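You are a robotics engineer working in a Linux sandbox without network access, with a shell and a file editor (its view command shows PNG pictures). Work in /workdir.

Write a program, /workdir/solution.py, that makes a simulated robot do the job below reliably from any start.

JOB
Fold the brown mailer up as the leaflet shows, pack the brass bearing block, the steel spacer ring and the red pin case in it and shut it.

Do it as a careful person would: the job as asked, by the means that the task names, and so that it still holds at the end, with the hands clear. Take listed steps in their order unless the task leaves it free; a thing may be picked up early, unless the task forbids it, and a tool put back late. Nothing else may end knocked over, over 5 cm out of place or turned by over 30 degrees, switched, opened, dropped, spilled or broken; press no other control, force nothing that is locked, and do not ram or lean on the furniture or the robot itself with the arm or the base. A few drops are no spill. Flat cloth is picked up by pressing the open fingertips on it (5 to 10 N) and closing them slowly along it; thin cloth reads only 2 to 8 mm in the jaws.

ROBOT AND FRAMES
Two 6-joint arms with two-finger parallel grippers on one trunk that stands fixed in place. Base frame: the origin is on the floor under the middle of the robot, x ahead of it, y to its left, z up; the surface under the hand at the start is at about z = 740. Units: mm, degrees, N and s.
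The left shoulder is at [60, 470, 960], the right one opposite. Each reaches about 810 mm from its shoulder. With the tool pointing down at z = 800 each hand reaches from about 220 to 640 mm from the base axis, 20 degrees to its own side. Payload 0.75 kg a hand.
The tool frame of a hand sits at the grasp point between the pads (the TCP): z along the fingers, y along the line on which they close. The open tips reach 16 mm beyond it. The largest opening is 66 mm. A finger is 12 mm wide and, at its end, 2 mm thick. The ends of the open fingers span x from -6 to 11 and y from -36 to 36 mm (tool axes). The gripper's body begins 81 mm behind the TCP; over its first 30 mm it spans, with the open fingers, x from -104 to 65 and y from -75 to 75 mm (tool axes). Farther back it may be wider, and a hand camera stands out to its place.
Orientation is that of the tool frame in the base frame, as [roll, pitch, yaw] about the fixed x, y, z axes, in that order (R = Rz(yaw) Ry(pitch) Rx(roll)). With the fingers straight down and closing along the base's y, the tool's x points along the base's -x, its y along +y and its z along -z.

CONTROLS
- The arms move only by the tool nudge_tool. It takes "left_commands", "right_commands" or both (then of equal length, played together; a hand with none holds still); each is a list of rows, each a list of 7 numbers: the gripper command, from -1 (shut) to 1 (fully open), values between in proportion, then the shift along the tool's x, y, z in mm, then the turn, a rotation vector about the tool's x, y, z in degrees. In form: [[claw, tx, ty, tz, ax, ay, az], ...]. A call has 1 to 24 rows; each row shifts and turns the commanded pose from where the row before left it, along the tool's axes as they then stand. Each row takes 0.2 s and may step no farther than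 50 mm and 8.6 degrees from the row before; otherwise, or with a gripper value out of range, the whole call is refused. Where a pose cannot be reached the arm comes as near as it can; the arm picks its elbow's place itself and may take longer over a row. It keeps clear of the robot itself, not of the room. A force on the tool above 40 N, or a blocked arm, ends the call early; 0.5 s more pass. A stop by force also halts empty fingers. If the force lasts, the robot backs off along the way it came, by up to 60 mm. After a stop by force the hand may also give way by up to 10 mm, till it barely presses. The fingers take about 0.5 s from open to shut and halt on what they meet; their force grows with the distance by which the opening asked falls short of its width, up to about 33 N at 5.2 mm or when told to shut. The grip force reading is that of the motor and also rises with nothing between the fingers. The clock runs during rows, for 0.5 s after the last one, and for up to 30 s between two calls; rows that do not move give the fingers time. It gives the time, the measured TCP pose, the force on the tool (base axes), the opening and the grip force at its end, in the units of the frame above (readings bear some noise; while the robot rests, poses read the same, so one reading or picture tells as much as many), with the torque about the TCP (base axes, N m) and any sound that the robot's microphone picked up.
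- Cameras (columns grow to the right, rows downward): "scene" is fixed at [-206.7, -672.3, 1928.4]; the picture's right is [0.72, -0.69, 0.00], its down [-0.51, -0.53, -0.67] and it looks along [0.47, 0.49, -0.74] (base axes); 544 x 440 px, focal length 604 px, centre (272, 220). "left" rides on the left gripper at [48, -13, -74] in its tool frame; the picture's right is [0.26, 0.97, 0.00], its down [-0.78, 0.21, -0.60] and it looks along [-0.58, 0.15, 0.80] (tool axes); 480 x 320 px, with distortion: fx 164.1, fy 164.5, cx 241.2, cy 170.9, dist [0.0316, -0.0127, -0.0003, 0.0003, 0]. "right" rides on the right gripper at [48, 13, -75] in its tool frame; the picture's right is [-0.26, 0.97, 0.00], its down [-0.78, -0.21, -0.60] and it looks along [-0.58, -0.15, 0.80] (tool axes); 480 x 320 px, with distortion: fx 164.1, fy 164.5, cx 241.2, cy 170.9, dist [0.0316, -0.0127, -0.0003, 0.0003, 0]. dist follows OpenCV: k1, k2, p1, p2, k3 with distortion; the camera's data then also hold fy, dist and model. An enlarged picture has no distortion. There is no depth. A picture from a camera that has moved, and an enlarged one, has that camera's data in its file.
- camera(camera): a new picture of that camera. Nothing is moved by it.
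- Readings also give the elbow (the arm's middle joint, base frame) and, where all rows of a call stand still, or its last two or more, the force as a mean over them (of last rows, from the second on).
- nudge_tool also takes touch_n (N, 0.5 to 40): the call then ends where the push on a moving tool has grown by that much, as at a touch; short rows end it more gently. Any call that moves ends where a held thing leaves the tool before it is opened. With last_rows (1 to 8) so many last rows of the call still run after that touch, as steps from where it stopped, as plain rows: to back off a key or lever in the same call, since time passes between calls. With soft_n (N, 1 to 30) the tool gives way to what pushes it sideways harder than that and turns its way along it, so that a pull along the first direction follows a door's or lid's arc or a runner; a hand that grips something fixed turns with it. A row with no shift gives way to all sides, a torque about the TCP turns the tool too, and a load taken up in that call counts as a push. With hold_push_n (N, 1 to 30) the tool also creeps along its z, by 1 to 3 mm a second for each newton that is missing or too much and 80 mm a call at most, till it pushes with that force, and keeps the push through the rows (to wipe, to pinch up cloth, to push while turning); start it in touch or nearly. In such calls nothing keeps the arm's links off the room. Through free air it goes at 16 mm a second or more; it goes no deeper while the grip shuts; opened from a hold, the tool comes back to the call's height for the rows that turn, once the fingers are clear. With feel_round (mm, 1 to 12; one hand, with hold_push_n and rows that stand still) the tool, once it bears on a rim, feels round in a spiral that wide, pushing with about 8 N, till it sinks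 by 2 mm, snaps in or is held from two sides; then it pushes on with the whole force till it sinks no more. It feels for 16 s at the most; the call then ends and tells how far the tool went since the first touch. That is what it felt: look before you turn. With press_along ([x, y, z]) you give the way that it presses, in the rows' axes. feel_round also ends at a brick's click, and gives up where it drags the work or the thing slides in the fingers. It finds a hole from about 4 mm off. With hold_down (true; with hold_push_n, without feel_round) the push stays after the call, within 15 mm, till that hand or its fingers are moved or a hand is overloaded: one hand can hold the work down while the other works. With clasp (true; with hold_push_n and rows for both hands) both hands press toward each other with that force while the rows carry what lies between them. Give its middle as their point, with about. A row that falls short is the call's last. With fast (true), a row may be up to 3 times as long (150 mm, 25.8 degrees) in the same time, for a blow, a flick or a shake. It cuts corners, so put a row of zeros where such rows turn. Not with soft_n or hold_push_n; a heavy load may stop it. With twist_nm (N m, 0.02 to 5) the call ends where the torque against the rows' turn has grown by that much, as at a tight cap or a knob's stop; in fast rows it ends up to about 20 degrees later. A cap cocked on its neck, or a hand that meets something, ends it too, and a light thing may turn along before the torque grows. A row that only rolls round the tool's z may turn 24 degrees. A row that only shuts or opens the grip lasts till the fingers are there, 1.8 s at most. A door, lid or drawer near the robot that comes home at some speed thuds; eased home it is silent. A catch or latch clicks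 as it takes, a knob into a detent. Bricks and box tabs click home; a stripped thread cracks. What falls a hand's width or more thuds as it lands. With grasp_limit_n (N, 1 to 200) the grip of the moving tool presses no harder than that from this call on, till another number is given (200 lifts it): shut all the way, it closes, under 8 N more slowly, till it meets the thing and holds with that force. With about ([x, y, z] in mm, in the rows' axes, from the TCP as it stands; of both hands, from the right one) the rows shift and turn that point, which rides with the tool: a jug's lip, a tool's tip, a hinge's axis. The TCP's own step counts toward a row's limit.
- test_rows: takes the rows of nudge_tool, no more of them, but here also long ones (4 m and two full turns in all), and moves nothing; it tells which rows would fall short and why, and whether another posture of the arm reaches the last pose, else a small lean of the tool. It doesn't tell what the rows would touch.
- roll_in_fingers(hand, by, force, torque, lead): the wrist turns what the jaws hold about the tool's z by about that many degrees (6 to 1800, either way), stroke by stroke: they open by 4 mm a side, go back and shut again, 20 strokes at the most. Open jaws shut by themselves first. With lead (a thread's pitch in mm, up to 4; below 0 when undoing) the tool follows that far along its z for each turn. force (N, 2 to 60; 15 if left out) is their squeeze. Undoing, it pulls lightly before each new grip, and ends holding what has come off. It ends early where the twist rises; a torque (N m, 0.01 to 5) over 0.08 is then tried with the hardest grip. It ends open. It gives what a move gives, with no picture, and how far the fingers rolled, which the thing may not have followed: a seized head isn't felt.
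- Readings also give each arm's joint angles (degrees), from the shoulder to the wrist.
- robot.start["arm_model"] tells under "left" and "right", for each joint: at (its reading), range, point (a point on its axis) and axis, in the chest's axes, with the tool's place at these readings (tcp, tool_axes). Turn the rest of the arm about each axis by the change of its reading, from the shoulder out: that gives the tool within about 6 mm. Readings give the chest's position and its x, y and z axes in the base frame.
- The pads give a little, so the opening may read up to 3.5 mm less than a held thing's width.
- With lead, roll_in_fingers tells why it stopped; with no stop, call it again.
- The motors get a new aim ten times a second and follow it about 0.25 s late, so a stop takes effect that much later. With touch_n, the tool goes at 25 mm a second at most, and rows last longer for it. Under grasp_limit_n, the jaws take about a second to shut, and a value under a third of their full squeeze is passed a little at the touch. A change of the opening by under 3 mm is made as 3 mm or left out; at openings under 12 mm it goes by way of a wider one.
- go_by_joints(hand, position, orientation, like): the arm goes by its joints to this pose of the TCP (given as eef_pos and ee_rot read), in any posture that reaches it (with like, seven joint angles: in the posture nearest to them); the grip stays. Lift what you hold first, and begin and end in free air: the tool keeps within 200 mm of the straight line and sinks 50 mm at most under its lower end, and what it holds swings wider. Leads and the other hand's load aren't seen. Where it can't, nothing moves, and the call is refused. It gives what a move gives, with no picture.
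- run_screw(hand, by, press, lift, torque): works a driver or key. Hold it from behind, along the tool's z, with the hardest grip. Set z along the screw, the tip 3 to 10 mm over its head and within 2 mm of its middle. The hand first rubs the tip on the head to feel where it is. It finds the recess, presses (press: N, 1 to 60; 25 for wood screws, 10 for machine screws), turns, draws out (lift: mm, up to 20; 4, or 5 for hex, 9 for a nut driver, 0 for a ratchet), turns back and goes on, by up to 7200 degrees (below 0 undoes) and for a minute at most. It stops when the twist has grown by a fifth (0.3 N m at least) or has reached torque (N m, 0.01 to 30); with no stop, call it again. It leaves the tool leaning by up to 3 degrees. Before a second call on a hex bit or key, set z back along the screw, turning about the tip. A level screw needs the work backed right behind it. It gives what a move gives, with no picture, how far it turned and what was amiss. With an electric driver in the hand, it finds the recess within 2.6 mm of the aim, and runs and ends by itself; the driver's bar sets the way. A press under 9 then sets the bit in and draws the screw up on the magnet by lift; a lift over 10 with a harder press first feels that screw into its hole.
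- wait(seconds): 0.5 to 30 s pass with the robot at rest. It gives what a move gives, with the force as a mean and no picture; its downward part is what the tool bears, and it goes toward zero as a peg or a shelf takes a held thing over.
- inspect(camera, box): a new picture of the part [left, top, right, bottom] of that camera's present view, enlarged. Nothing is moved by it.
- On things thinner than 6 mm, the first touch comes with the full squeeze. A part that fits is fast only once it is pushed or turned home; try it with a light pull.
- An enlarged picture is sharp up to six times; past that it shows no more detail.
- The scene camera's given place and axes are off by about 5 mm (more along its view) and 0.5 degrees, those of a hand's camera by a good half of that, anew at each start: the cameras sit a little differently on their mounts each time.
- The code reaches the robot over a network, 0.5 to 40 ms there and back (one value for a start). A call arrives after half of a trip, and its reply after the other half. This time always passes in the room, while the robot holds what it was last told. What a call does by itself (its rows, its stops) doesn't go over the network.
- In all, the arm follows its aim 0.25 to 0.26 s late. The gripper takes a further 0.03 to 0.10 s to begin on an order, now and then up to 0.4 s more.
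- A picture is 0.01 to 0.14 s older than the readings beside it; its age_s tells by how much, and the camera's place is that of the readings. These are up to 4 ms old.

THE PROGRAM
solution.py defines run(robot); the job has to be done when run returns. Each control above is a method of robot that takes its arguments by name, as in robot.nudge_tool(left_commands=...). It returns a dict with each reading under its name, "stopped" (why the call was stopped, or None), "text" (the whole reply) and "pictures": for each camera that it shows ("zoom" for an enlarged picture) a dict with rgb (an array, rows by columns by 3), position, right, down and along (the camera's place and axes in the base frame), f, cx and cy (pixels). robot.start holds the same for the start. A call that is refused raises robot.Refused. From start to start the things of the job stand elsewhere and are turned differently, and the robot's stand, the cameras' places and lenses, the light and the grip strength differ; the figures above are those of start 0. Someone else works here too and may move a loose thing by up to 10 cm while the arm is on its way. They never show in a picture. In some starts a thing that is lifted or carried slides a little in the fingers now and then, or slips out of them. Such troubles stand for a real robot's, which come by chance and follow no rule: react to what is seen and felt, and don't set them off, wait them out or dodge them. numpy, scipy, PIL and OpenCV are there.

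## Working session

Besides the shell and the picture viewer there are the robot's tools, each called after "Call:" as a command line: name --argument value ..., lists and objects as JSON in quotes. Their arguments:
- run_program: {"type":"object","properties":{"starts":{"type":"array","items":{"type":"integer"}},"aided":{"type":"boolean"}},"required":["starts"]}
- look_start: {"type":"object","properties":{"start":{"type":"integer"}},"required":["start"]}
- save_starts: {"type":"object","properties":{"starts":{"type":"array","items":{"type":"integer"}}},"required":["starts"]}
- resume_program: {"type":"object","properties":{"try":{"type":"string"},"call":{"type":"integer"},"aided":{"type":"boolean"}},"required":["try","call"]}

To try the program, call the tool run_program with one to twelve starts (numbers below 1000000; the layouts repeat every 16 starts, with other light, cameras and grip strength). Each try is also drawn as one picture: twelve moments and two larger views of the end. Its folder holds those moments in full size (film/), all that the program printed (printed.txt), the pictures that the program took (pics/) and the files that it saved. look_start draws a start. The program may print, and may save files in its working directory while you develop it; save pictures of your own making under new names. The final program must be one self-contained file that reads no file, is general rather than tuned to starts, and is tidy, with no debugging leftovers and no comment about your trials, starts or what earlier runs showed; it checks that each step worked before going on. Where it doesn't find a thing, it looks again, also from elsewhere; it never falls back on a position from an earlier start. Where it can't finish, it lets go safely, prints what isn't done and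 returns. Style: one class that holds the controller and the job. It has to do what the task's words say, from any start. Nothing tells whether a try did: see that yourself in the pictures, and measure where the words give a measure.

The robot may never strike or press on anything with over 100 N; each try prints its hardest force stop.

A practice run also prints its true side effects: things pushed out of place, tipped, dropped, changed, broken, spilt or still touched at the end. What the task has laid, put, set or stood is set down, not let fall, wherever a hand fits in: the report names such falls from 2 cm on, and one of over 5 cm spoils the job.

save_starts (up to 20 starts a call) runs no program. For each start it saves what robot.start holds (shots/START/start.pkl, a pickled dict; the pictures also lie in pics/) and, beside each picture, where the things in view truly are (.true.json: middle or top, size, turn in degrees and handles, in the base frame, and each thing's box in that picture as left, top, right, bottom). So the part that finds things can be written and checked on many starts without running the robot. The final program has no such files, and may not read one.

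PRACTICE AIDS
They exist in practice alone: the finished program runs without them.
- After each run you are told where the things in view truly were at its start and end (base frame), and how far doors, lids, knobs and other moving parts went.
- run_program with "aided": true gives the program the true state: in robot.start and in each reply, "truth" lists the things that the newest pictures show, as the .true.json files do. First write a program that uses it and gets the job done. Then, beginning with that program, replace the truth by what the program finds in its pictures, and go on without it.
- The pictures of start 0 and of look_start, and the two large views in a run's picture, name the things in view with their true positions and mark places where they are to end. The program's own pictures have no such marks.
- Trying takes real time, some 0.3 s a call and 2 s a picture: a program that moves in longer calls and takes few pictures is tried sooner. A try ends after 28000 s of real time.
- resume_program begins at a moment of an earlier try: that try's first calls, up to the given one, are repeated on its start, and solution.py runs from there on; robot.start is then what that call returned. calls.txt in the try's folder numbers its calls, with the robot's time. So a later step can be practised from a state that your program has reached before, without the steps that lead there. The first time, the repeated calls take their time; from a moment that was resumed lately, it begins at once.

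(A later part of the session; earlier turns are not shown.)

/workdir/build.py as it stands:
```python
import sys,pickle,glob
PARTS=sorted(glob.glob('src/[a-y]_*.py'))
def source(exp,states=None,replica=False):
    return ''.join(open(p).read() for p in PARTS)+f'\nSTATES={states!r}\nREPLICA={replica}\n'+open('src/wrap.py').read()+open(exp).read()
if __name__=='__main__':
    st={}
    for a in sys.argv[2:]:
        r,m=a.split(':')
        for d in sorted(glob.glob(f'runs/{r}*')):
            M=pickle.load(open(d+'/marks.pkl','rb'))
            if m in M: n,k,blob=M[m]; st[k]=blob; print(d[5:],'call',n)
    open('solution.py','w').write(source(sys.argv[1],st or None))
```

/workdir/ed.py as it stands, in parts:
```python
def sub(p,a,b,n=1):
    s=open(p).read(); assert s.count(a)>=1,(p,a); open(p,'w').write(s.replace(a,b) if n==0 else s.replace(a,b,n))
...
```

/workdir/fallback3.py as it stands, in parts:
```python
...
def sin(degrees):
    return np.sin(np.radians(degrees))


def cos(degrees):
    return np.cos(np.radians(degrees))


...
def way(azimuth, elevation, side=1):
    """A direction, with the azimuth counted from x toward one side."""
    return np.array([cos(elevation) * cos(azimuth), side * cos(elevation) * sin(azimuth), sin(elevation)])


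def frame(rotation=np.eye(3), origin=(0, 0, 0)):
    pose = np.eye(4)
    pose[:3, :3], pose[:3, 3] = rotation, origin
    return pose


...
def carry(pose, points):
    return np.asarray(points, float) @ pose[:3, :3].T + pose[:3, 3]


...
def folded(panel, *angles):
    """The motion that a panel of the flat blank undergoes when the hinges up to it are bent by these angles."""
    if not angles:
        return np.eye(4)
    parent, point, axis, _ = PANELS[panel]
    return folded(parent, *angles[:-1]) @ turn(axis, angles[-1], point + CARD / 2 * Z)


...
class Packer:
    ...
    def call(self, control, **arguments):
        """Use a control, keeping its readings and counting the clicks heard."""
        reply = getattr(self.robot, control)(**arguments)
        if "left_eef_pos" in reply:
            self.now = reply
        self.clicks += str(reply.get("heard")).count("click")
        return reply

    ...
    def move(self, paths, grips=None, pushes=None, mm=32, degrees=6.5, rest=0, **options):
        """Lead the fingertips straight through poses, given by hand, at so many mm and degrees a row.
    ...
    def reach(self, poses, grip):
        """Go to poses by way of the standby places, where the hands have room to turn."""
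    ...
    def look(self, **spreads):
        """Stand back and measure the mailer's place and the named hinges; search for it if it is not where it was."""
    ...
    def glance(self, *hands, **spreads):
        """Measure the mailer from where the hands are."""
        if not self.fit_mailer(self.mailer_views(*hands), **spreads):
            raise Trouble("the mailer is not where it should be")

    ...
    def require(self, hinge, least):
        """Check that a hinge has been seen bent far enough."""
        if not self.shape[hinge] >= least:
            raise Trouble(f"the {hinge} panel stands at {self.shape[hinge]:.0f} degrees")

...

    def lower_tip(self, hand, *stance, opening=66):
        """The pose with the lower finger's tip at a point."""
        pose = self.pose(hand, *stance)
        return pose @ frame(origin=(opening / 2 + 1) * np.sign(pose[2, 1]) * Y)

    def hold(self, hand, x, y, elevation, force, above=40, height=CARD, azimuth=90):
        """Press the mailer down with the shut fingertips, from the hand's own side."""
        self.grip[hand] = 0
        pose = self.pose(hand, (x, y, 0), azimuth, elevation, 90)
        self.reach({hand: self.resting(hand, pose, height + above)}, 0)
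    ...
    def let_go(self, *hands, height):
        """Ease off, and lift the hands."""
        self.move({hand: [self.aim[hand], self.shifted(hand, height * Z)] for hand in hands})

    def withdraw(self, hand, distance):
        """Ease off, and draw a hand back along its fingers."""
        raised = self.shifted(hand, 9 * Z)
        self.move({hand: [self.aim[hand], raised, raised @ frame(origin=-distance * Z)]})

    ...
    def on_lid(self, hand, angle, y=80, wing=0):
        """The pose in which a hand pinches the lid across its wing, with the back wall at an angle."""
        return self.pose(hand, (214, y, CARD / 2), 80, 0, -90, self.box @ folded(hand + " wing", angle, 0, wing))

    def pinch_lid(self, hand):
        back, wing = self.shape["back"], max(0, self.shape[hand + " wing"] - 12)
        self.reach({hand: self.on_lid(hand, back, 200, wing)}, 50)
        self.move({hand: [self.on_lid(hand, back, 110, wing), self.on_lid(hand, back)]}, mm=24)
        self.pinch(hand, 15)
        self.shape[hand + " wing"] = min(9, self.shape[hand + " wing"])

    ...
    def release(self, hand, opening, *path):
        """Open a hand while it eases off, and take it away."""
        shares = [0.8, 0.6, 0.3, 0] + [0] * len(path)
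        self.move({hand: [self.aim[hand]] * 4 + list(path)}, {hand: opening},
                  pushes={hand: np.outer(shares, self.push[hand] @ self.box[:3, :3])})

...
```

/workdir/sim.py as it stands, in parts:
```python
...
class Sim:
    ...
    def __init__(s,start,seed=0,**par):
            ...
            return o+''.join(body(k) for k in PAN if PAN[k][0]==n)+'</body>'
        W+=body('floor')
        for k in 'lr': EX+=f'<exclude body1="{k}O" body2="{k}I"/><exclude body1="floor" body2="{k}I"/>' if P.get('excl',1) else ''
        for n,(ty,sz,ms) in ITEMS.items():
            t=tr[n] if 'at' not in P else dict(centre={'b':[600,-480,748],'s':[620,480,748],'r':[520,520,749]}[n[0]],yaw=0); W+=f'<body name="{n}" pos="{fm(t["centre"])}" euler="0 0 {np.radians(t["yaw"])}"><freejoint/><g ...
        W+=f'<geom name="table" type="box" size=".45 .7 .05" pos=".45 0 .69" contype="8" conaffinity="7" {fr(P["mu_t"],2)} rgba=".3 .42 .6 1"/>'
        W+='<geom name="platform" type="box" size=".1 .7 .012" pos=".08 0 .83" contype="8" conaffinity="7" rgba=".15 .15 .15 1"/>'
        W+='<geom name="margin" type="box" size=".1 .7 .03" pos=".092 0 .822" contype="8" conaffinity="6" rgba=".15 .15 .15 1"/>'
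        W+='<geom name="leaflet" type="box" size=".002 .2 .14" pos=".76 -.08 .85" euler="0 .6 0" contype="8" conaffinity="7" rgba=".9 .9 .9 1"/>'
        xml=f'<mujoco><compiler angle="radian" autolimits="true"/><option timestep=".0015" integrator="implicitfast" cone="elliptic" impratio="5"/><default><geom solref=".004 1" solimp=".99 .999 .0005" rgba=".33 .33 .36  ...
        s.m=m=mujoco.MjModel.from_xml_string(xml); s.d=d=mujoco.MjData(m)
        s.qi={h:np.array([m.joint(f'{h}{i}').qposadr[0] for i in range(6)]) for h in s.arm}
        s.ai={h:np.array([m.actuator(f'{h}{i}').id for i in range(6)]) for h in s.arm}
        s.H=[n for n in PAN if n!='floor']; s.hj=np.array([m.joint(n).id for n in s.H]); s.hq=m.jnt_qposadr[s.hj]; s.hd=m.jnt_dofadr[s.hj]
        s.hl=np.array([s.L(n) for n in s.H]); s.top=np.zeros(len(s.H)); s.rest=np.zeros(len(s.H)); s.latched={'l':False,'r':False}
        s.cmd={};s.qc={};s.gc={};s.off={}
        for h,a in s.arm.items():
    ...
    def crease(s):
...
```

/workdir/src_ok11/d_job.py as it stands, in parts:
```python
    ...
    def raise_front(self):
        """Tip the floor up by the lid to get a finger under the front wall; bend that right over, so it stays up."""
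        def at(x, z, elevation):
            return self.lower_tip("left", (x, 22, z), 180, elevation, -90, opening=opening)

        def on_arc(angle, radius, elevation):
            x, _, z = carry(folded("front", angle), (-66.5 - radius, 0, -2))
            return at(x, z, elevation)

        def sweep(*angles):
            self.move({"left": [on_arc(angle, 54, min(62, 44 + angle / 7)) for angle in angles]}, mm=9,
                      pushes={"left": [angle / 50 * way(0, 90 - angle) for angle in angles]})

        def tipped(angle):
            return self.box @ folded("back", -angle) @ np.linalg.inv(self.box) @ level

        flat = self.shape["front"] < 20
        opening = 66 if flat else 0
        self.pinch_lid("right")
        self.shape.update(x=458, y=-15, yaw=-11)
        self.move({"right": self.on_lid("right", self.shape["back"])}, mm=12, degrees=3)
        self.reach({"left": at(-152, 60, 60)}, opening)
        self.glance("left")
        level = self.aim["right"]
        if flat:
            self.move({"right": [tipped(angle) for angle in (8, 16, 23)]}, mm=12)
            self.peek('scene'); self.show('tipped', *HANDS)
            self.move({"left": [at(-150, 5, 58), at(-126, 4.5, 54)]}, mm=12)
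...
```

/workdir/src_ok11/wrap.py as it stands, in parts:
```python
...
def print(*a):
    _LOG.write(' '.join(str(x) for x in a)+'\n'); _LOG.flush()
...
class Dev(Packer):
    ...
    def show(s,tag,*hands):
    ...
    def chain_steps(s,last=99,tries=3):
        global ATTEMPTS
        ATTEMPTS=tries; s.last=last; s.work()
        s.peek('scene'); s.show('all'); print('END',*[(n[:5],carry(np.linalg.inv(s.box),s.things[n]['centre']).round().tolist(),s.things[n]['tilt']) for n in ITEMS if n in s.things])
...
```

```bash
cd /workdir && sed -i 's/pos=".76 -.08 .85" euler/pos="{} -.08 .85" euler/; s/\(W+=.<geom name="leaflet".*\)$/\1.format(P.get("leaf",.76))/' sim.py && sed -n 81p sim.py
cat > dev/f1.py <<'E'
import os
def raise_front(self,HX=28,HY=91,HE=44,HF=9,PY=22,R=54,YAW=-11,DOWN=0,AZ=90,R2=None,PY2=None):
    def at(x, z, elevation, y=PY):
        return self.lower_tip("left", (x, y, z), 180, elevation, -90, opening=opening)
    def on_arc(angle, radius, elevation, y=PY):
        x, _, z = carry(folded("front", angle), (-66.5 - radius, 0, -2))
        return at(x, z, elevation, y)
    def sweep(*angles):
        self.move({"left": [on_arc(angle, np.interp(angle,(50,130),(R,R2 or R)), min(62, 44 + angle / 7),np.interp(angle,(25,130),(PY,PY if PY2 is None else PY2))) for angle in angles]}, mm=9,
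                  pushes={"left": [angle / 50 * way(0, 90 - angle) - DOWN*Z*sin(angle) for angle in angles]})
    def tipped(angle):
        return self.box @ folded("back", -angle) @ np.linalg.inv(self.box) @ level
    flat = self.shape["front"] < 20
    opening = 66 if flat else 0
    self.pinch_lid("right")
    self.shape.update(x=458, y=-15, yaw=YAW)
    self.move({"right": self.on_lid("right", self.shape["back"])}, mm=12, degrees=3)
    self.reach({"left": at(-152, 60, 60)}, opening)
    self.glance("left")
    level = self.aim["right"]
    if flat:
        self.move({"right": [tipped(angle) for angle in (8, 16, 23)]}, mm=12)
        self.move({"left": [at(-150, 5, 58), at(-126, 4.5, 54)]}, mm=12)
        self.move({"right": [tipped(angle) for angle in (16, 8, 5)]}, mm=12)
    self.release("right", 50, self.aim["right"] @ frame(origin=-120 * Z))
    if flat:
        self.hold("right", -25, 77, 44, force=6)
        self.glance("left", front=8)
        self.require("front", 4.5)
        self.move({"left": [on_arc(angle, 56, 50) for angle in (8, 22, 42, 22)]}, mm=9)
        self.let_go("right", height=30)
    self.gap[0]=(99,)
    self.hold("right", HX, HY, HE, force=HF, azimuth=AZ)
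    self.glance("left", front=8)
    sweep(*[angle for angle in (25, 50, 80, 110, 132) if angle > self.shape["front"] - 25])
    self.show('132')
    self.shape["front"] = 122
    self.glance("left")
    sweep(140, 152)
    self.call("wait", seconds=16)
    self.show('152')
    self.move({"left": [on_arc(120, 54, 60), on_arc(90, 54, 55), on_arc(62, 58, 55), on_arc(55, 130, 70)]}, mm=16)
    self.withdraw("right", 130)
    self.shape["front"] = 80
    self.look(front=8, back=4)
def experiment(b):
    import mujoco
    S=b.robot; run0=S.run; gl=[i for i,n in enumerate(S.gname) if n.startswith('left_')]; gr=[i for i,n in enumerate(S.gname) if n.startswith('right_')]; gap=b.gap=[(99,)]
    def run1(*a,**k):
        run0(*a,**k); gap[0]=min(gap[0],min((round(1000*mujoco.mj_geomDistance(S.m,S.d,i,j,.1,None) or 99),S.gname[i],S.gname[j]) for i in gl for j in gr))
    S.run=run1
    try: raise_front(b,**eval('dict(%s)'%os.environ.get('V','')))
    except Trouble as e: print(e)
    print('END',*[f'{b.true[k]:.0f}' for k in ('x','y','yaw','front','back')],'GAP',gap[0])
E
cat > fv.sh <<'E'
P=${P:-mu_t=.35}
for v in "$@"; do ( V="$v" python3 rs2.py dev/f1.py 5 "keep=False,leaf=1.2,$P" 2>&1 | grep -v '^sim' | sed 's/chain_steps[^ ]*//; s/raise_front[^ ]*//; s/  */ /g' | tr '\n' '|' | cut -c1-420 | sed "s/^/[$v] /" ) & done; wait
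E
nproc; time bash fv.sh "" "HY=70" "HY=50" "R=62" "DOWN=3"
```

```text
        W+='<geom name="leaflet" type="box" size=".002 .2 .14" pos="{} -.08 .85" euler="0 .6 0" contype="8" conaffinity="7" rgba=".9 .9 .9 1"/>'.format(P.get("leaf",.76))
2
[DOWN=3] the front panel stands at 0 degrees|END 465 -22 -14 0 53 GAP (71, 'left_bracket', 'right_cam')|
[HY=50] the front panel stands at 0 degrees|END 465 -22 -14 0 53 GAP (71, 'left_bracket', 'right_cam')|
[HY=70] the front panel stands at 0 degrees|END 465 -22 -14 0 53 GAP (71, 'left_bracket', 'right_cam')|
[R=62] the front panel stands at 0 degrees|END 465 -22 -14 0 53 GAP (71, 'left_bracket', 'right_cam')|
[] the front panel stands at 0 degrees|END 465 -22 -14 0 53 GAP (71, 'left_bracket', 'right_cam')|
real	0m12.424s
user	0m23.248s
sys	0m0.476s
```

```bash
cd /workdir && sed -n 95,112p sim.py | cut -c1-220; python3 - <<'E'
s=open('dev/f1.py').read()
a=s.index('    flat = self.shape'); b=s.index('    self.gap[0]=(99,)')
s=s[:a]+'''    opening=66
    import mujoco
    S=self.robot; j=S.m.joint('floor').qposadr[0]; S.d.qpos[j:j+7]=[(X0+12)/1000,-.019,.7415,cos((YAW-3)/2),0,0,sin((YAW-3)/2)]; S.d.qvel[:]=0
    for n,a,top in (('F',18,46),('B',74,140)):
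        i=S.H.index(n); S.d.qpos[S.hq[i]]=S.rest[i]=np.radians(a); S.top[i]=np.radians(top)
    S.crease(); mujoco.mj_forward(S.m,S.d); self.call('wait',seconds=1); self.shape.update(self.true)
    self.reach({"left": at(-172, 60, 60)}, opening)
    self.move({"left": [at(-160, 6, 58),on_arc(8,56,50),on_arc(22,56,50)]}, mm=9)
'''+s[b:]
s=s.replace('PY2=None):','PY2=None,X0=458):')
open('dev/f1.py','w').write(s)
E
bash fv.sh "" "HY=70"; P=mu_t=.35,brk=1 bash fv.sh "" "HY=70"
```

```text
        s.run(.6); s.t0=d.time; s.start=s.reply()|{'arm_model':st['arm_model'],'pictures':st['pictures']}
    def L(s,n): return LEN[n if n in LEN else n[1:]]/1000
    def crease(s):
        P=s.par; th=s.d.qpos[s.hq]; s.top=np.maximum(s.top,th)
        s.rest=np.maximum(s.rest,.52*th-np.radians(6.3)); s.rest+=np.maximum(.61*th-np.radians(1)-s.rest,0)*.015/3; s.rest=np.minimum(s.rest,th+np.radians(11.5))
        a=np.degrees(s.top); k=P['brk']*np.interp(a,[0,35,90,180],[1,1,.6,.6])/np.radians(np.maximum(.48*a+6.3,12))*s.hl
        s.m.jnt_stiffness[s.hj]=k; s.m.qpos_spring[s.hq]=s.rest
        ang=dict(zip(s.H,np.degrees(th)))
        for c in 'lr':
            if ang[c+'O']>60 and ang[c+'T']+ang[c+'I']>150:
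                e=s.d.body('floor').xmat.reshape(3,3).T@(s.d.body(c+'I').xpos+s.d.body(c+'I').xmat.reshape(3,3)@np.array([0,.2593*(1 if c=='l' else -1),0])-s.d.body('floor').xpos)
                if abs(e[1])>.1015-s.par['latch']/1000 and e[2]<.004: s.latched[c]=True
            if s.latched[c]:
                for n in 'OTI':
                    i=s.H.index(c+n); s.m.jnt_stiffness[s.hj[i]]=4.; s.m.qpos_spring[s.hq[i]]=np.pi/2
    def run(s,T,ramp=None):
        n=max(1,int(round(T/.015))); q0={h:s.qc[h].copy() for h in s.arm}; f6=np.zeros(6); sag={}
        for h,a in s.arm.items():
[]  HIT 59 ('right_bracket', 'rw') 1.2| 63 132 box(1,0,-1) F130 B69 lid5 lbe-0 lw11 rbe-0| 65 152 box(7,-1,-2) F138 lfe-9 rfe-9|END 486 -16 -15 83 69 GAP (38, 'left_bracket', 'right_rail')|
[HY=70]  HIT 60 ('right_bracket', 'rw') 0.2| HIT 63 ('right_cam', 'rfe') 6.2| 63 132 box(4,-1,-2) F125 B68 lid5 lbe-0 lw11 rfe-32 rbe-0| 65 152 box(7,-1,-3) F138 lfe-9 rfe-15| HIT 67 ('right_bracket', 'rw') 0.3|END 494 -8 -12 83 71 GAP (28, 'left_bracket', 'right_rail')|
[HY=70]  HIT 59 ('right_bracket', 'rw') 0.7| 63 132 box(6,-1,-2) F124 B71 lid6 lbe-0 lw11 rbe-0| 65 152 box(7,-1,-3) F138 lfe-8 rfe-19|END 497 -6 -13 82 71 GAP (28, 'left_bracket', 'right_rail')|
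[]  HIT 59 ('right_bracket', 'rw') 0.5| 63 132 box(10,0,-4) F121 B71 lid6 lbe-0 lw12 rbe-0| 65 152 box(8,-1,-3) F138 lfe-8 rfe-8|END 495 -19 -20 83 72 GAP (38, 'left_bracket', 'right_rail')|
```

```bash
cd /workdir && cat > fv.sh <<'E'
P=${P:-mu_t=.35}
for v in "$@"; do ( V="$v" python3 rs2.py dev/f1.py 5 "keep=False,leaf=1.2,$P" 2>&1 | grep -v '^sim' | sed -E "s/chain_steps[^ ]*//; s/raise_front[^ ]*//; s/  */ /g; s/ (lid|lw|lbe|rbe|B)-?[0-9]+//g; s/HIT [0-9]+//; s/right_/r_/g; s/left_/l_/g; s/'//g" | tr '\n' '|' | cut -c1-420 | sed "s/^/[$v] /" ) & done; wait
E
for p in "mu_t=.25,brk=1" "mu_t=.35,brk=1.4" "mu_t=.25,brk=1.3"; do echo $p; P=$p bash fv.sh ""; done; P=mu_t=.25,brk=1.2 bash fv.sh "" "DOWN=3" "R2=46,R=62" "R=62" "PY2=0" "HF=12"
```

```text
mu_t=.25,brk=1
[]   (r_bracket, rw) 0.2| 63 132 box(22,-2,-9) F105| 65 152 box(13,1,-6) F137 lfe-6 rfe-6|  (r_bracket, rw) 0.2|END 513 -18 -27 82 72 GAP (37, l_bracket, r_rail)|
mu_t=.35,brk=1.4
[]   (r_bracket, rw) 0.3| 63 132 box(41,-6,-15) F69|  (r_rail, rbe) 0.5| 65 152 box(44,-5,-14)|END 546 -20 -42 40 72 GAP (35, l_bracket, r_rail)|
mu_t=.25,brk=1.3
[]   (r_bracket, rw) 0.4| 63 132 box(42,-6,-17) F70|  (r_rail, rbe) 2.0|  (r_motor, rw) 4.0| 65 152 box(44,-1,-15) rw2|END 539 -19 -40 41 72 GAP (41, l_bracket, r_rail)|
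[R=62]   (r_bracket, rw) 0.3| 63 132 box(19,-2,-8) F113| 65 152 box(13,0,-6) F138 lfe-7 rfe-7|  (r_bracket, rw) 0.3|END 509 -18 -25 82 72 GAP (38, l_bracket, r_rail)|
[PY2=0]   (r_bracket, rw) 0.3| 63 132 box(20,-4,-7) F116| 65 152 box(14,-1,-5) F138 lfe-7 rfe-7|  (r_bracket, rw) 0.3|END 508 -19 -24 82 72 GAP (26, l_bracket, r_rail)|
[R2=46,R=62]   (r_bracket, rw) 0.3| 63 132 box(36,-5,-15) F68|  (r_bracket, rw) 4.4|  (r_rail, rbe) 2.0| 65 152 box(37,-1,-13)|END 534 -18 -38 40 72 GAP (41, l_bracket, r_rail)|
[]   (r_bracket, rw) 0.3| 63 132 box(42,-6,-18) F70|  (r_bracket, rw) 5.3|  (r_rail, rbe) 1.3| 65 152 box(22,1,-9) F131|END 528 -18 -36 78 72 GAP (37, l_bracket, r_rail)|
[HF=12]   (r_bracket, rw) 0.3| 63 132 box(40,-6,-17) F70|  (r_rail, rbe) 0.8|  (r_bracket, rw) 4.4| 65 152 box(18,2,-8) F134 lfe-3 rfe-3|END 526 -17 -35 80 72 GAP (37, l_bracket, r_rail)|
[DOWN=3]   (r_bracket, rw) 0.3| 63 132 box(37,-5,-16) F70|  (r_bracket, rw) 5.5|  (r_rail, rbe) 2.1| 65 152 box(41,-2,-14) rw2|END 537 -19 -39 41 72 GAP (39, l_bracket, r_rail)|
```

```bash
cd /workdir && python3 - <<'E'
s=open('dev/f1.py').read()
s=s.replace('X0=458):','X0=458,LA=180,LE=62):')
s=s.replace('def at(x, z, elevation, y=PY):\n        return self.lower_tip("left", (x, y, z), 180,','def at(x, z, elevation, y=PY, az=180):\n        return self.lower_tip("left", (x, y, z), az,')
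s=s.replace('return at(x, z, elevation, y)','return at(x, z, elevation, y, np.interp(angle,(25,110),(180,LA)))')
s=s.replace('min(62, 44','min(LE, 44')
s=s.replace("(50,130),(R,R2 or R)","(50,80),(R,R2 or R)")
s=s.replace("    print('END'","    print('miss',round(b.miss),end=' ')\n    print('END'")
open('dev/f1.py','w').write(s)
E
P=mu_t=.25,brk=1.2 bash fv.sh "PY=-22" "PY=-22,LA=165" "PY=-22,LA=165,R2=60" "PY=-24,LA=160,R2=60" ;  P=mu_t=.25,brk=1.6 bash fv.sh "PY=-22,LA=165" "PY=-22,LA=165,R2=60"
```

```text
[PY=-22]   (r_bracket, rw) 0.5| 63 132 box(10,-2,-3) F121|STOPPED force 45 in row 4|a move was stopped: force 45 in row 4|Traceback (most recent call last):| File "/workdir/rs2.py", line 20, in runsim| try: g[experiment](b)| ~~~~~~~~~~~~~~~^^^| File "src", line 1781, in experiment|TypeError: print() got an unexpected keyword argument end||
[PY=-22,LA=165,R2=60]   (r_bracket, rw) 0.5| 63 132 box(10,-0,-4) F125| 65 152 box(12,-2,-4) F138 lfe-7 rfe-7|  (r_bracket, rw) 0.2|Traceback (most recent call last):| File "/workdir/rs2.py", line 20, in runsim| try: g[experiment](b)| ~~~~~~~~~~~~~~~^^^| File "src", line 1781, in experiment|TypeError: print() got an unexpected keyword argument end||
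[PY=-22,LA=165]   (r_bracket, rw) 0.5| 63 132 box(14,-2,-5) F118| 65 152 box(9,-1,-3) F138 lfe-7 rfe-7|Traceback (most recent call last):| File "/workdir/rs2.py", line 20, in runsim| try: g[experiment](b)| ~~~~~~~~~~~~~~~^^^| File "src", line 1781, in experiment|TypeError: print() got an unexpected keyword argument end||
[PY=-24,LA=160,R2=60]   (r_bracket, rw) 0.3| 63 132 box(9,0,-4) F126| 65 152 box(12,-2,-4) F138 lfe-7 rfe-7|Traceback (most recent call last):| File "/workdir/rs2.py", line 20, in runsim| try: g[experiment](b)| ~~~~~~~~~~~~~~~^^^| File "src", line 1781, in experiment|TypeError: print() got an unexpected keyword argument end||
[PY=-22,LA=165,R2=60]   (r_bracket, rw) 0.2| 64 132 box(41,-8,-13) F90|STOPPED force 45 in row 6|a move was stopped: force 45 in row 6|Traceback (most recent call last):| File "/workdir/rs2.py", line 20, in runsim| try: g[experiment](b)| ~~~~~~~~~~~~~~~^^^| File "src", line 1781, in experiment|TypeError: print() got an unexpected keyword argument end||
[PY=-22,LA=165]   (r_bracket, rw) 0.2| 64 132 box(50,-11,-17) F64|  (r_bracket, rw) 3.8|  (r_rail, rbe) 0.2|STOPPED force 41 in row 6|a move was stopped: force 41 in row 6|Traceback (most recent call last):| File "/workdir/rs2.py", line 20, in runsim| try: g[experiment](b)| ~~~~~~~~~~~~~~~^^^| File "src", line 1781, in experiment|TypeError: print() got an unexpected keyword argument end||
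```

```bash
cd /workdir && sed -i "s/    print('miss',round(b.miss),end=' ')/    pass/; s/    except Trouble as e: print(e)/    except Trouble as e: b.VERB=2; b.show('x',*HANDS)/" dev/f1.py && sed -i 's/1-420/1-600/' fv.sh && P=mu_t=.25,brk=1.2 bash fv.sh "PY=-22" "PY=-22,LA=165" "PY=-22,LA=165,R2=60" "PY=-24,LA=160,R2=60"
```

```text
[PY=-22]   (r_bracket, rw) 0.5| 63 132 box(10,-2,-3) F121|STOPPED force 45 in row 4| 64 x l[1 -28 52] e[0. 0. 0.] f[14 -12 9] g66 q[57 63 39 -21 59 -41] r[20 -97 3] e[0. 0. 0.] f[5 3 12] g-2 q[28 44 99 87 32 -34] box(1,-0,-0) F138 lfe-7 rfe-7| l_fing-1>F:9.2 r_fing1>floor:7.5|END 487 -19 -15 138 72 GAP (24, l_bracket, r_rail)|
[PY=-24,LA=160,R2=60]   (r_bracket, rw) 0.3| 63 132 box(9,0,-4) F126| 65 152 box(12,-2,-4) F138 lfe-7 rfe-7|END 496 -20 -20 82 72 GAP (34, l_fing1, r_rail)|
[PY=-22,LA=165,R2=60]   (r_bracket, rw) 0.5| 63 132 box(10,-0,-4) F125| 65 152 box(12,-2,-4) F138 lfe-7 rfe-7|  (r_bracket, rw) 0.2|END 496 -20 -20 82 72 GAP (40, l_fing1, r_rail)|
[PY=-22,LA=165]   (r_bracket, rw) 0.5| 63 132 box(14,-2,-5) F118| 65 152 box(9,-1,-3) F138 lfe-7 rfe-7|END 496 -20 -20 82 72 GAP (36, l_fing1, r_rail)|
```

```bash
cd /workdir && sed -i "s/X0=458,/X0=458,Y0=-15,/; s/,-.019,.7415/,(Y0-4)\/1000,.7415/; s/self.show('152')/self.show('152'); print(self.read_angles('left').round(),self.read_angles('right').round())/" dev/f1.py && P=mu_t=.25,brk=1.2 bash fv.sh "" "PY=-23,LA=160,R2=59,Y0=15,YAW=-6" "PY=-23,LA=165,R2=59,Y0=25,YAW=-8" "PY=-30,LA=158,R2=59,Y0=25,YAW=-6"; P=mu_t=.25,brk=1.5 bash fv.sh "PY=-23,LA=160,R2=59,Y0=15,YAW=-6" "PY=-30,LA=158,R2=59,Y0=25,YAW=-6"; grep -n "def raise_front" -A48 src/d_job.py | grep "show\|at(" | cut -c1-150
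```

```text
[PY=-23,LA=160,R2=59,Y0=15,YAW=-6]   (r_bracket, rw) 0.7| 64 132 box(10,-0,-4) F125| 66 152 box(12,-2,-4) F138 lfe-7 rfe-7|[ 53. 54. 57. -14. 44. -61.] [ 29. 48. 90. 77. 35. -25.]|  (r_bracket, rw) 0.2|END 496 12 -15 82 72 GAP (35, l_fing1, r_rail)|
[PY=-23,LA=165,R2=59,Y0=25,YAW=-8]   (r_bracket, rw) 0.2| 64 132 box(12,-0,-5) F123| 66 152 box(13,-2,-4) F138 lfe-7 rfe-7|[ 52. 53. 59. -15. 43. -58.] [ 31. 48. 90. 80. 32. -24.]|  (r_bracket, rw) 0.3|END 498 21 -18 82 72 GAP (39, l_fing1, r_rail)|
[PY=-30,LA=158,R2=59,Y0=25,YAW=-6]   (r_bracket, rw) 0.5| 64 132 box(8,0,-3) F127| 66 152 box(12,-3,-4) F138 lfe-7 rfe-7|[ 53. 53. 59. -13. 42. -62.] [ 31. 49. 88. 77. 34. -23.]|  (r_bracket, rw) 0.2|END 494 22 -14 82 72 GAP (28, l_fing1, r_rail)|
[]   (r_bracket, rw) 0.3| 63 132 box(42,-6,-18) F70|  (r_bracket, rw) 5.3|  (r_rail, rbe) 1.3| 65 152 box(22,1,-9) F131|[ 49. 63. 41. -11. 51. -67.] [ 27. 44. 99. 87. 32. -33.]|END 528 -18 -36 78 72 GAP (37, l_bracket, r_rail)|
[PY=-30,LA=158,R2=59,Y0=25,YAW=-6]   (r_bracket, rw) 0.6| 64 132 box(22,-3,-7) F114| 66 152 box(11,-2,-4) F138 lfe-7 rfe-7|[ 52. 55. 55. -10. 44. -69.] [ 30. 49. 88. 77. 34. -23.]|  (r_bracket, rw) 0.3|END 505 23 -17 82 72 GAP (24, l_fing1, r_rail)|
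[PY=-23,LA=160,R2=59,Y0=15,YAW=-6]   (r_bracket, rw) 0.1| 64 132 box(26,-5,-8) F108| 66 152 box(13,-2,-5) F138 lfe-6 rfe-6|[ 52. 57. 51. -10. 46. -69.] [ 29. 48. 90. 78. 34. -25.]|  (r_bracket, rw) 0.3|END 510 15 -20 82 72 GAP (31, l_fing1, r_rail)|
249-        def at(x, z, elevation):
254-            return at(x, z, elevation)
268-        self.reach({"left": at(-152, 60, 60)}, opening)
273-            self.peek('scene'); self.show('tipped', *HANDS)
274-            self.move({"left": [at(-150, 5, 58), at(-126, 4.5, 54)]}, mm=12)
282-            self.peek('scene'); self.show('broken', *HANDS)
287-        self.show('132', *HANDS)
291-        self.peek('scene'); self.show('152', *HANDS)
293-        self.peek('scene'); self.show('held', *HANDS)
```

```bash
cd /workdir && cat > /tmp/e1.py <<'E'
from ed import *
sub(D,'''        """Tip the floor up by the lid to get a finger under the front wall; bend that right over, so it stays up."""
        def at(x, z, elevation):
            return self.lower_tip("left", (x, 22, z), 180, elevation, -90, opening=opening)
''','''        """Tip the floor up by the lid to get a finger under the front wall; bend that right over, so it stays up.

        The finger pushes close to the one that holds the floor, or the mailer would swivel about that.
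        """
        def at(x, z, elevation, azimuth=180):
            return self.lower_tip("left", (x, -25, z), azimuth, elevation, -90, opening=opening)
''')
sub(D,'''            return at(x, z, elevation)
''','''            return at(x, z, elevation, np.interp(angle, (25, 110), (180, 160)))
''')
sub(D,'''            self.move({"left": [on_arc(angle, 54, min(62, 44 + angle / 7)) for angle in angles]}, mm=9,
                      pushes={"left": [angle / 50 * way(0, 90 - angle) for angle in angles]})
''','''            path = [on_arc(angle, np.interp(angle, (50, 80), (54, 59)), min(62, 44 + angle / 7)) for angle in angles]
            self.move({"left": path}, pushes={"left": [angle / 50 * way(0, 90 - angle) for angle in angles]}, mm=9)
''')
sub(D,'x=458, y=-15, yaw=-11','x=456, y=20, yaw=-6')
E
PYTHONPATH=. python3 /tmp/e1.py && diff src/d_job.py src_ok11/d_job.py | grep -c '^<' && echo 'def experiment(b): b.chain_steps(7)' > dev/f2.py && python3 build.py dev/f2.py
```

```text
10
```

Call:
run_program --starts '[224,235,236,228]' --aided true

```text
start 224: the program ran to its end; ended at 363 s after 238 calls; force stops 0; side effects: none; picture: runs/080_start224/film.png
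truly, at the start (base frame, mm): brown mailer middle [324.0, 143.0, 741.0], turned -124.0 degrees; brass bearing block middle [541.0, -389.0, 748.0], turned 105.0 degrees; brown mailer inside top [327.0, 141.0, 743.0], turned -124.0 degrees; steel spacer ring middle [658.0, 450.0, 748.0], turned 159.0 degrees; red pin case middle [645.0, 238.0, 749.0], turned -63.0 degrees; brown mailer right back ear middle [331.0, -26.0, 741.0], turned to 0.0 degrees (shut 90.0, open 0.0); brown mailer right lid wing middle [423.0, -76.0, 741.0], turned to 0.0 degrees (shut 90.0, open 0.0); brown mailer right outer wall middle [242.0, 23.0, 741.0], turned to -0.0 degrees (shut 90.0, open 0.0); brown mailer back wall middle [409.0, 85.0, 741.0], turned to -0.0 degrees (shut 90.0, open 0.0); brown mailer right wall top middle [219.0, -9.0, 741.0], turned to 0.0 degrees (shut 90.0, open 0.0); brown mailer lid middle [492.0, 28.0, 741.0], turned to -0.0 degrees (shut 90.0, open 0.0); brown mailer right inner wall middle [197.0, -42.0, 741.0], turned to 0.0 degrees (shut 90.0, open 0.0); brown mailer left outer wall middle [406.0, 263.0, 741.0], turned to 0.0 degrees (shut 90.0, open 0.0); brown mailer left front ear middle [316.0, 312.0, 741.0], turned to -0.0 degrees (shut 90.0, open 0.0); brown mailer right front ear middle [163.0, 89.0, 741.0], turned to -0.0 degrees (shut 90.0, open 0.0); brown mailer left wall top middle [428.0, 296.0, 741.0], turned to 0.0 degrees (shut 90.0, open 0.0)
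truly, at the end (base frame, mm): brown mailer middle [451.0, -2.0, 741.0], turned -91.0 degrees; brass bearing block middle [465.0, -431.0, 748.0], turned 39.0 degrees; brown mailer inside top [455.0, -2.0, 743.0], turned -91.0 degrees; steel spacer ring middle [658.0, 450.0, 748.0], turned 159.0 degrees; red pin case middle [467.0, 433.0, 749.0], turned -41.0 degrees; brown mailer right lid wing middle [567.0, -128.0, 871.0], turned to 0.4 degrees (shut 90.0, open 0.0); brown mailer left lid wing middle [566.0, 121.0, 872.0], turned to 8.6 degrees (shut 90.0, open 0.0); brown mailer left inner wall middle [453.0, 222.0, 742.0], turned to 0.5 degrees (shut 90.0, open 0.0); brown mailer right inner wall middle [449.0, -226.0, 742.0], turned to -0.1 degrees (shut 90.0, open 0.0); brown mailer left wall top middle [453.0, 183.0, 742.0], turned to 0.6 degrees (shut 90.0, open 0.0); brown mailer right wall top middle [449.0, -187.0, 742.0], turned to -0.1 degrees (shut 90.0, open 0.0); brown mailer left front ear middle [377.0, 133.0, 776.0], turned to -8.4 degrees (shut 90.0, open 0.0); brown mailer right back ear middle [502.0, -113.0, 785.0], turned to 80.1 degrees (shut 90.0, open 0.0); brown mailer left back ear middle [532.0, 132.0, 774.0], turned to 0.1 degrees (shut 90.0, open 0.0); brown mailer right front ear middle [408.0, -111.0, 781.0], turned to 82.3 degrees (shut 90.0, open 0.0); brown mailer left outer wall middle [453.0, 143.0, 742.0], turned to 0.0 degrees (shut 90.0, open 0.0)
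truly, parts that move: brown mailer right back ear turns from 90 (shut) to 0 (open) degrees: 0 at the start, -1 to 137.4 on the way, 80.1 at the end; brown mailer right lid wing turns from 90 (shut) to 0 (open) degrees: 0 at the start, 0 to 0.4 on the way, 0.4 at the end; brown mailer right outer wall turns from 90 (shut) to 0 (open) degrees: -0 at the start, -0.1 to 3.6 on the way, 0.2 at the end; brown mailer back wall turns from 90 (shut) to 0 (open) degrees: -0 at the start, -0 to 95 on the way, 68.4 at the end; brown mailer right wall top turns from 90 (shut) to 0 (open) degrees: 0 at the start, -0.1 to 0 on the way, -0.1 at the end; brown mailer lid turns from 90 (shut) to 0 (open) degrees: -0 at the start, -0.8 to 11.5 on the way, 0.3 at the end; brown mailer right inner wall turns from 90 (shut) to 0 (open) degrees: 0 at the start, -0.1 to 0 on the way, -0.1 at the end; brown mailer left outer wall turns from 90 (shut) to 0 (open) degrees: 0 at the start, 0 to 1.9 on the way, 0 at the end

start 235: the program ran to its end; ended at 375 s after 259 calls; force stops 0; side effects: none; picture: runs/080_start235/film.png
truly, at the start (base frame, mm): brown mailer middle [305.0, 45.0, 741.0], turned -92.0 degrees; brass bearing block middle [540.0, -294.0, 748.0], turned -170.0 degrees; brown mailer inside top [309.0, 45.0, 743.0], turned -92.0 degrees; steel spacer ring middle [427.0, 271.0, 748.0], turned 80.0 degrees; red pin case middle [559.0, 289.0, 749.0], turned 139.0 degrees; brown mailer left inner wall middle [313.0, 269.0, 741.0], turned to 0.0 degrees (shut 90.0, open 0.0); brown mailer left back ear middle [411.0, 177.0, 741.0], turned to 0.0 degrees (shut 90.0, open 0.0); brown mailer right outer wall middle [300.0, -99.0, 741.0], turned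 to -0.0 degrees (shut 90.0, open 0.0); brown mailer right wall top middle [299.0, -139.0, 741.0], turned to 0.0 degrees (shut 90.0, open 0.0); brown mailer left wall top middle [311.0, 230.0, 741.0], turned to 0.0 degrees (shut 90.0, open 0.0); brown mailer right inner wall middle [298.0, -179.0, 741.0], turned to 0.0 degrees (shut 90.0, open 0.0); brown mailer right back ear middle [402.0, -93.0, 741.0], turned to 0.0 degrees (shut 90.0, open 0.0); brown mailer left lid wing middle [514.0, 163.0, 741.0], turned to 0.0 degrees (shut 90.0, open 0.0); brown mailer left outer wall middle [310.0, 190.0, 741.0], turned to 0.0 degrees (shut 90.0, open 0.0); brown mailer right front ear middle [199.0, -86.0, 741.0], turned to -0.0 degrees (shut 90.0, open 0.0); brown mailer right lid wing middle [506.0, -86.0, 741.0], turned to 0.0 degrees (shut 90.0, open 0.0)
truly, at the end (base frame, mm): brown mailer middle [448.0, 5.0, 741.0], turned -89.0 degrees; brass bearing block middle [482.0, -429.0, 748.0], turned 40.0 degrees; brown mailer inside top [452.0, 5.0, 743.0], turned -89.0 degrees; steel spacer ring middle [464.0, 437.0, 748.0], turned 100.0 degrees; red pin case middle [315.0, 436.0, 749.0], turned 140.0 degrees; brown mailer left lid wing middle [550.0, 130.0, 875.0], turned to 8.6 degrees (shut 90.0, open 0.0); brown mailer right lid wing middle [557.0, -118.0, 874.0], turned to 0.9 degrees (shut 90.0, open 0.0); brown mailer right inner wall middle [451.0, -220.0, 742.0], turned to 0.2 degrees (shut 90.0, open 0.0); brown mailer left inner wall middle [444.0, 229.0, 742.0], turned to 0.0 degrees (shut 90.0, open 0.0); brown mailer right wall top middle [450.0, -180.0, 742.0], turned to 0.3 degrees (shut 90.0, open 0.0); brown mailer left wall top middle [445.0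, 189.0, 742.0], turned to -0.0 degrees (shut 90.0, open 0.0); brown mailer left back ear middle [523.0, 141.0, 775.0], turned to -1.0 degrees (shut 90.0, open 0.0); brown mailer left front ear middle [371.0, 138.0, 776.0], turned to -8.0 degrees (shut 90.0, open 0.0); brown mailer right back ear middle [499.0, -106.0, 784.0], turned to 77.8 degrees (shut 90.0, open 0.0); brown mailer right front ear middle [408.0, -105.0, 780.0], turned to 82.7 degrees (shut 90.0, open 0.0); brown mailer right outer wall middle [450.0, -140.0, 742.0], turned to 0.1 degrees (shut 90.0, open 0.0)
truly, parts that move: brown mailer left inner wall turns from 90 (shut) to 0 (open) degrees: 0 at the start, 0 to 0.1 on the way, 0 at the end; brown mailer left back ear turns from 90 (shut) to 0 (open) degrees: 0 at the start, -8.2 to 0.1 on the way, -1 at the end; brown mailer right outer wall turns from 90 (shut) to 0 (open) degrees: -0 at the start, -0.2 to 1.8 on the way, 0.1 at the end; brown mailer right wall top turns from 90 (shut) to 0 (open) degrees: 0 at the start, 0 to 0.7 on the way, 0.3 at the end; brown mailer left wall top turns from 90 (shut) to 0 (open) degrees: 0 at the start, 0 to 0.1 on the way, -0 at the end; brown mailer right inner wall turns from 90 (shut) to 0 (open) degrees: 0 at the start, 0 to 0.5 on the way, 0.2 at the end; brown mailer right back ear turns from 90 (shut) to 0 (open) degrees: 0 at the start, -1 to 133.7 on the way, 77.8 at the end; brown mailer left lid wing turns from 90 (shut) to 0 (open) degrees: 0 at the start, 0 to 32 on the way, 8.6 at the end

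start 236: the program ran to its end; ended at 411 s after 273 calls; force stops 0; side effects: none; picture: runs/080_start236/film.png
truly, at the start (base frame, mm): brown mailer middle [288.0, 14.0, 741.0], turned -64.0 degrees; brass bearing block middle [637.0, -364.0, 748.0], turned 38.0 degrees; brown mailer inside top [292.0, 16.0, 743.0], turned -64.0 degrees; steel spacer ring middle [700.0, 220.0, 748.0], turned 75.0 degrees; red pin case middle [548.0, 296.0, 749.0], turned 180.0 degrees; brown mailer right outer wall middle [351.0, -116.0, 741.0], turned to -0.0 degrees (shut 90.0, open 0.0); brown mailer right wall top middle [368.0, -152.0, 741.0], turned to 0.0 degrees (shut 90.0, open 0.0); brown mailer right front ear middle [255.0, -151.0, 741.0], turned to -0.0 degrees (shut 90.0, open 0.0); brown mailer right inner wall middle [385.0, -188.0, 741.0], turned to 0.0 degrees (shut 90.0, open 0.0); brown mailer right back ear middle [439.0, -63.0, 741.0], turned to 0.0 degrees (shut 90.0, open 0.0); brown mailer front wall middle [196.0, -30.0, 741.0], turned to 0.0 degrees (shut 90.0, open 0.0); brown mailer back wall middle [381.0, 59.0, 741.0], turned to -0.0 degrees (shut 90.0, open 0.0); brown mailer right lid wing middle [527.0, -9.0, 741.0], turned to 0.0 degrees (shut 90.0, open 0.0); brown mailer lid middle [473.0, 103.0, 741.0], turned to -0.0 degrees (shut 90.0, open 0.0); brown mailer left outer wall middle [225.0, 145.0, 741.0], turned to 0.0 degrees (shut 90.0, open 0.0); brown mailer left back ear middle [321.0, 180.0, 741.0], turned to 0.0 degrees (shut 90.0, open 0.0)
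truly, at the end (base frame, mm): brown mailer middle [450.0, 2.0, 741.0], turned -90.0 degrees; brass bearing block middle [466.0, -439.0, 748.0], turned 40.0 degrees; brown mailer inside top [454.0, 2.0, 743.0], turned -90.0 degrees; steel spacer ring middle [469.0, 435.0, 748.0], turned 75.0 degrees; red pin case middle [317.0, 438.0, 749.0], turned -40.0 degrees; brown mailer left lid wing middle [553.0, 127.0, 875.0], turned to 9.8 degrees (shut 90.0, open 0.0); brown mailer right lid wing middle [557.0, -122.0, 874.0], turned to 1.0 degrees (shut 90.0, open 0.0); brown mailer left inner wall middle [449.0, 227.0, 742.0], turned to -0.0 degrees (shut 90.0, open 0.0); brown mailer right inner wall middle [450.0, -222.0, 742.0], turned to -0.0 degrees (shut 90.0, open 0.0); brown mailer left wall top middle [449.0, 187.0, 742.0], turned to -0.0 degrees (shut 90.0, open 0.0); brown mailer right wall top middle [450.0, -182.0, 742.0], turned to -0.0 degrees (shut 90.0, open 0.0); brown mailer left back ear middle [527.0, 138.0, 775.0], turned to -1.0 degrees (shut 90.0, open 0.0); brown mailer left front ear middle [375.0, 137.0, 776.0], turned to -8.0 degrees (shut 90.0, open 0.0); brown mailer right back ear middle [499.0, -109.0, 784.0], turned to 76.8 degrees (shut 90.0, open 0.0); brown mailer right front ear middle [409.0, -109.0, 780.0], turned to 77.9 degrees (shut 90.0, open 0.0); brown mailer left outer wall middle [450.0, 147.0, 742.0], turned to 0.1 degrees (shut 90.0, open 0.0)
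truly, parts that move: brown mailer right outer wall turns from 90 (shut) to 0 (open) degrees: -0 at the start, -0.2 to 3 on the way, 0.2 at the end; brown mailer right wall top turns from 90 (shut) to 0 (open) degrees: 0 at the start, 0 to 0.1 on the way, -0 at the end; brown mailer right front ear turns from 90 (shut) to 0 (open) degrees: -0 at the start, -19.9 to 133.5 on the way, 77.9 at the end; brown mailer right inner wall turns from 90 (shut) to 0 (open) degrees: 0 at the start, 0 to 0 on the way, -0 at the end; brown mailer right back ear turns from 90 (shut) to 0 (open) degrees: 0 at the start, -1.2 to 132.1 on the way, 76.8 at the end; brown mailer front wall turns from 90 (shut) to 0 (open) degrees: 0 at the start, 0 to 143.7 on the way, 83.6 at the end; brown mailer back wall turns from 90 (shut) to 0 (open) degrees: -0 at the start, -0 to 140.6 on the way, 72.4 at the end; brown mailer right lid wing turns from 90 (shut) to 0 (open) degrees: 0 at the start, 0 to 1.1 on the way, 1 at the end

start 228: the program ran to its end; ended at 356 s after 238 calls; force stops 0; side effects: none; picture: runs/080_start228/film.png
truly, at the start (base frame, mm): brown mailer middle [270.0, 2.0, 741.0], turned -77.0 degrees; brass bearing block middle [349.0, -355.0, 748.0], turned 102.0 degrees; brown mailer inside top [274.0, 3.0, 743.0], turned -77.0 degrees; steel spacer ring middle [420.0, 278.0, 748.0], turned -100.0 degrees; red pin case middle [428.0, 399.0, 749.0], turned 162.0 degrees; brown mailer right outer wall middle [303.0, -139.0, 741.0], turned to -0.0 degrees (shut 90.0, open 0.0); brown mailer right back ear middle [400.0, -106.0, 741.0], turned to 0.0 degrees (shut 90.0, open 0.0); brown mailer right wall top middle [313.0, -178.0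, 741.0], turned to 0.0 degrees (shut 90.0, open 0.0); brown mailer right inner wall middle [322.0, -216.0, 741.0], turned to 0.0 degrees (shut 90.0, open 0.0); brown mailer right front ear middle [202.0, -153.0, 741.0], turned to -0.0 degrees (shut 90.0, open 0.0); brown mailer back wall middle [370.0, 26.0, 741.0], turned to -0.0 degrees (shut 90.0, open 0.0); brown mailer right lid wing middle [498.0, -72.0, 741.0], turned to 0.0 degrees (shut 90.0, open 0.0); brown mailer left lid wing middle [441.0, 170.0, 741.0], turned to 0.0 degrees (shut 90.0, open 0.0); brown mailer left back ear middle [337.0, 157.0, 741.0], turned to 0.0 degrees (shut 90.0, open 0.0); brown mailer front wall middle [170.0, -22.0, 741.0], turned to 0.0 degrees (shut 90.0, open 0.0); brown mailer lid middle [469.0, 49.0, 741.0], turned to -0.0 degrees (shut 90.0, open 0.0)
truly, at the end (base frame, mm): brown mailer middle [448.0, 10.0, 741.0], turned -89.0 degrees; brass bearing block middle [474.0, -430.0, 748.0], turned 40.0 degrees; brown mailer inside top [452.0, 10.0, 743.0], turned -89.0 degrees; steel spacer ring middle [553.0, 439.0, 748.0], turned -79.0 degrees; red pin case middle [428.0, 399.0, 749.0], turned 162.0 degrees; brown mailer left lid wing middle [554.0, 135.0, 874.0], turned to 9.5 degrees (shut 90.0, open 0.0); brown mailer right lid wing middle [560.0, -114.0, 873.0], turned to -0.1 degrees (shut 90.0, open 0.0); brown mailer right inner wall middle [450.0, -214.0, 742.0], turned to -0.1 degrees (shut 90.0, open 0.0); brown mailer left inner wall middle [446.0, 234.0, 742.0], turned to 0.2 degrees (shut 90.0, open 0.0); brown mailer right wall top middle [450.0, -175.0, 742.0], turned to -0.1 degrees (shut 90.0, open 0.0); brown mailer left wall top middle [447.0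, 195.0, 742.0], turned to 0.3 degrees (shut 90.0, open 0.0); brown mailer left back ear middle [526.0, 146.0, 775.0], turned to -0.9 degrees (shut 90.0, open 0.0); brown mailer right back ear middle [499.0, -101.0, 784.0], turned to 78.2 degrees (shut 90.0, open 0.0); brown mailer left front ear middle [373.0, 144.0, 776.0], turned to -7.3 degrees (shut 90.0, open 0.0); brown mailer right front ear middle [409.0, -99.0, 780.0], turned to 82.7 degrees (shut 90.0, open 0.0); brown mailer right outer wall middle [450.0, -135.0, 742.0], turned to 0.2 degrees (shut 90.0, open 0.0)
truly, parts that move: brown mailer right outer wall turns from 90 (shut) to 0 (open) degrees: -0 at the start, -0.1 to 3.9 on the way, 0.2 at the end; brown mailer right back ear turns from 90 (shut) to 0 (open) degrees: 0 at the start, -2.9 to 134.1 on the way, 78.2 at the end; brown mailer right wall top turns from 90 (shut) to 0 (open) degrees: 0 at the start, -0.1 to 0.1 on the way, -0.1 at the end; brown mailer right inner wall turns from 90 (shut) to 0 (open) degrees: 0 at the start, -0.1 to 0 on the way, -0.1 at the end; brown mailer right front ear turns from 90 (shut) to 0 (open) degrees: -0 at the start, -19.1 to 141.4 on the way, 82.7 at the end; brown mailer back wall turns from 90 (shut) to 0 (open) degrees: -0 at the start, -0 to 99.4 on the way, 71.2 at the end; brown mailer right lid wing turns from 90 (shut) to 0 (open) degrees: 0 at the start, -0.2 to 0.4 on the way, -0.1 at the end; brown mailer left lid wing turns from 90 (shut) to 0 (open) degrees: 0 at the start, 0 to 32.5 on the way, 9.5 at the end
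```

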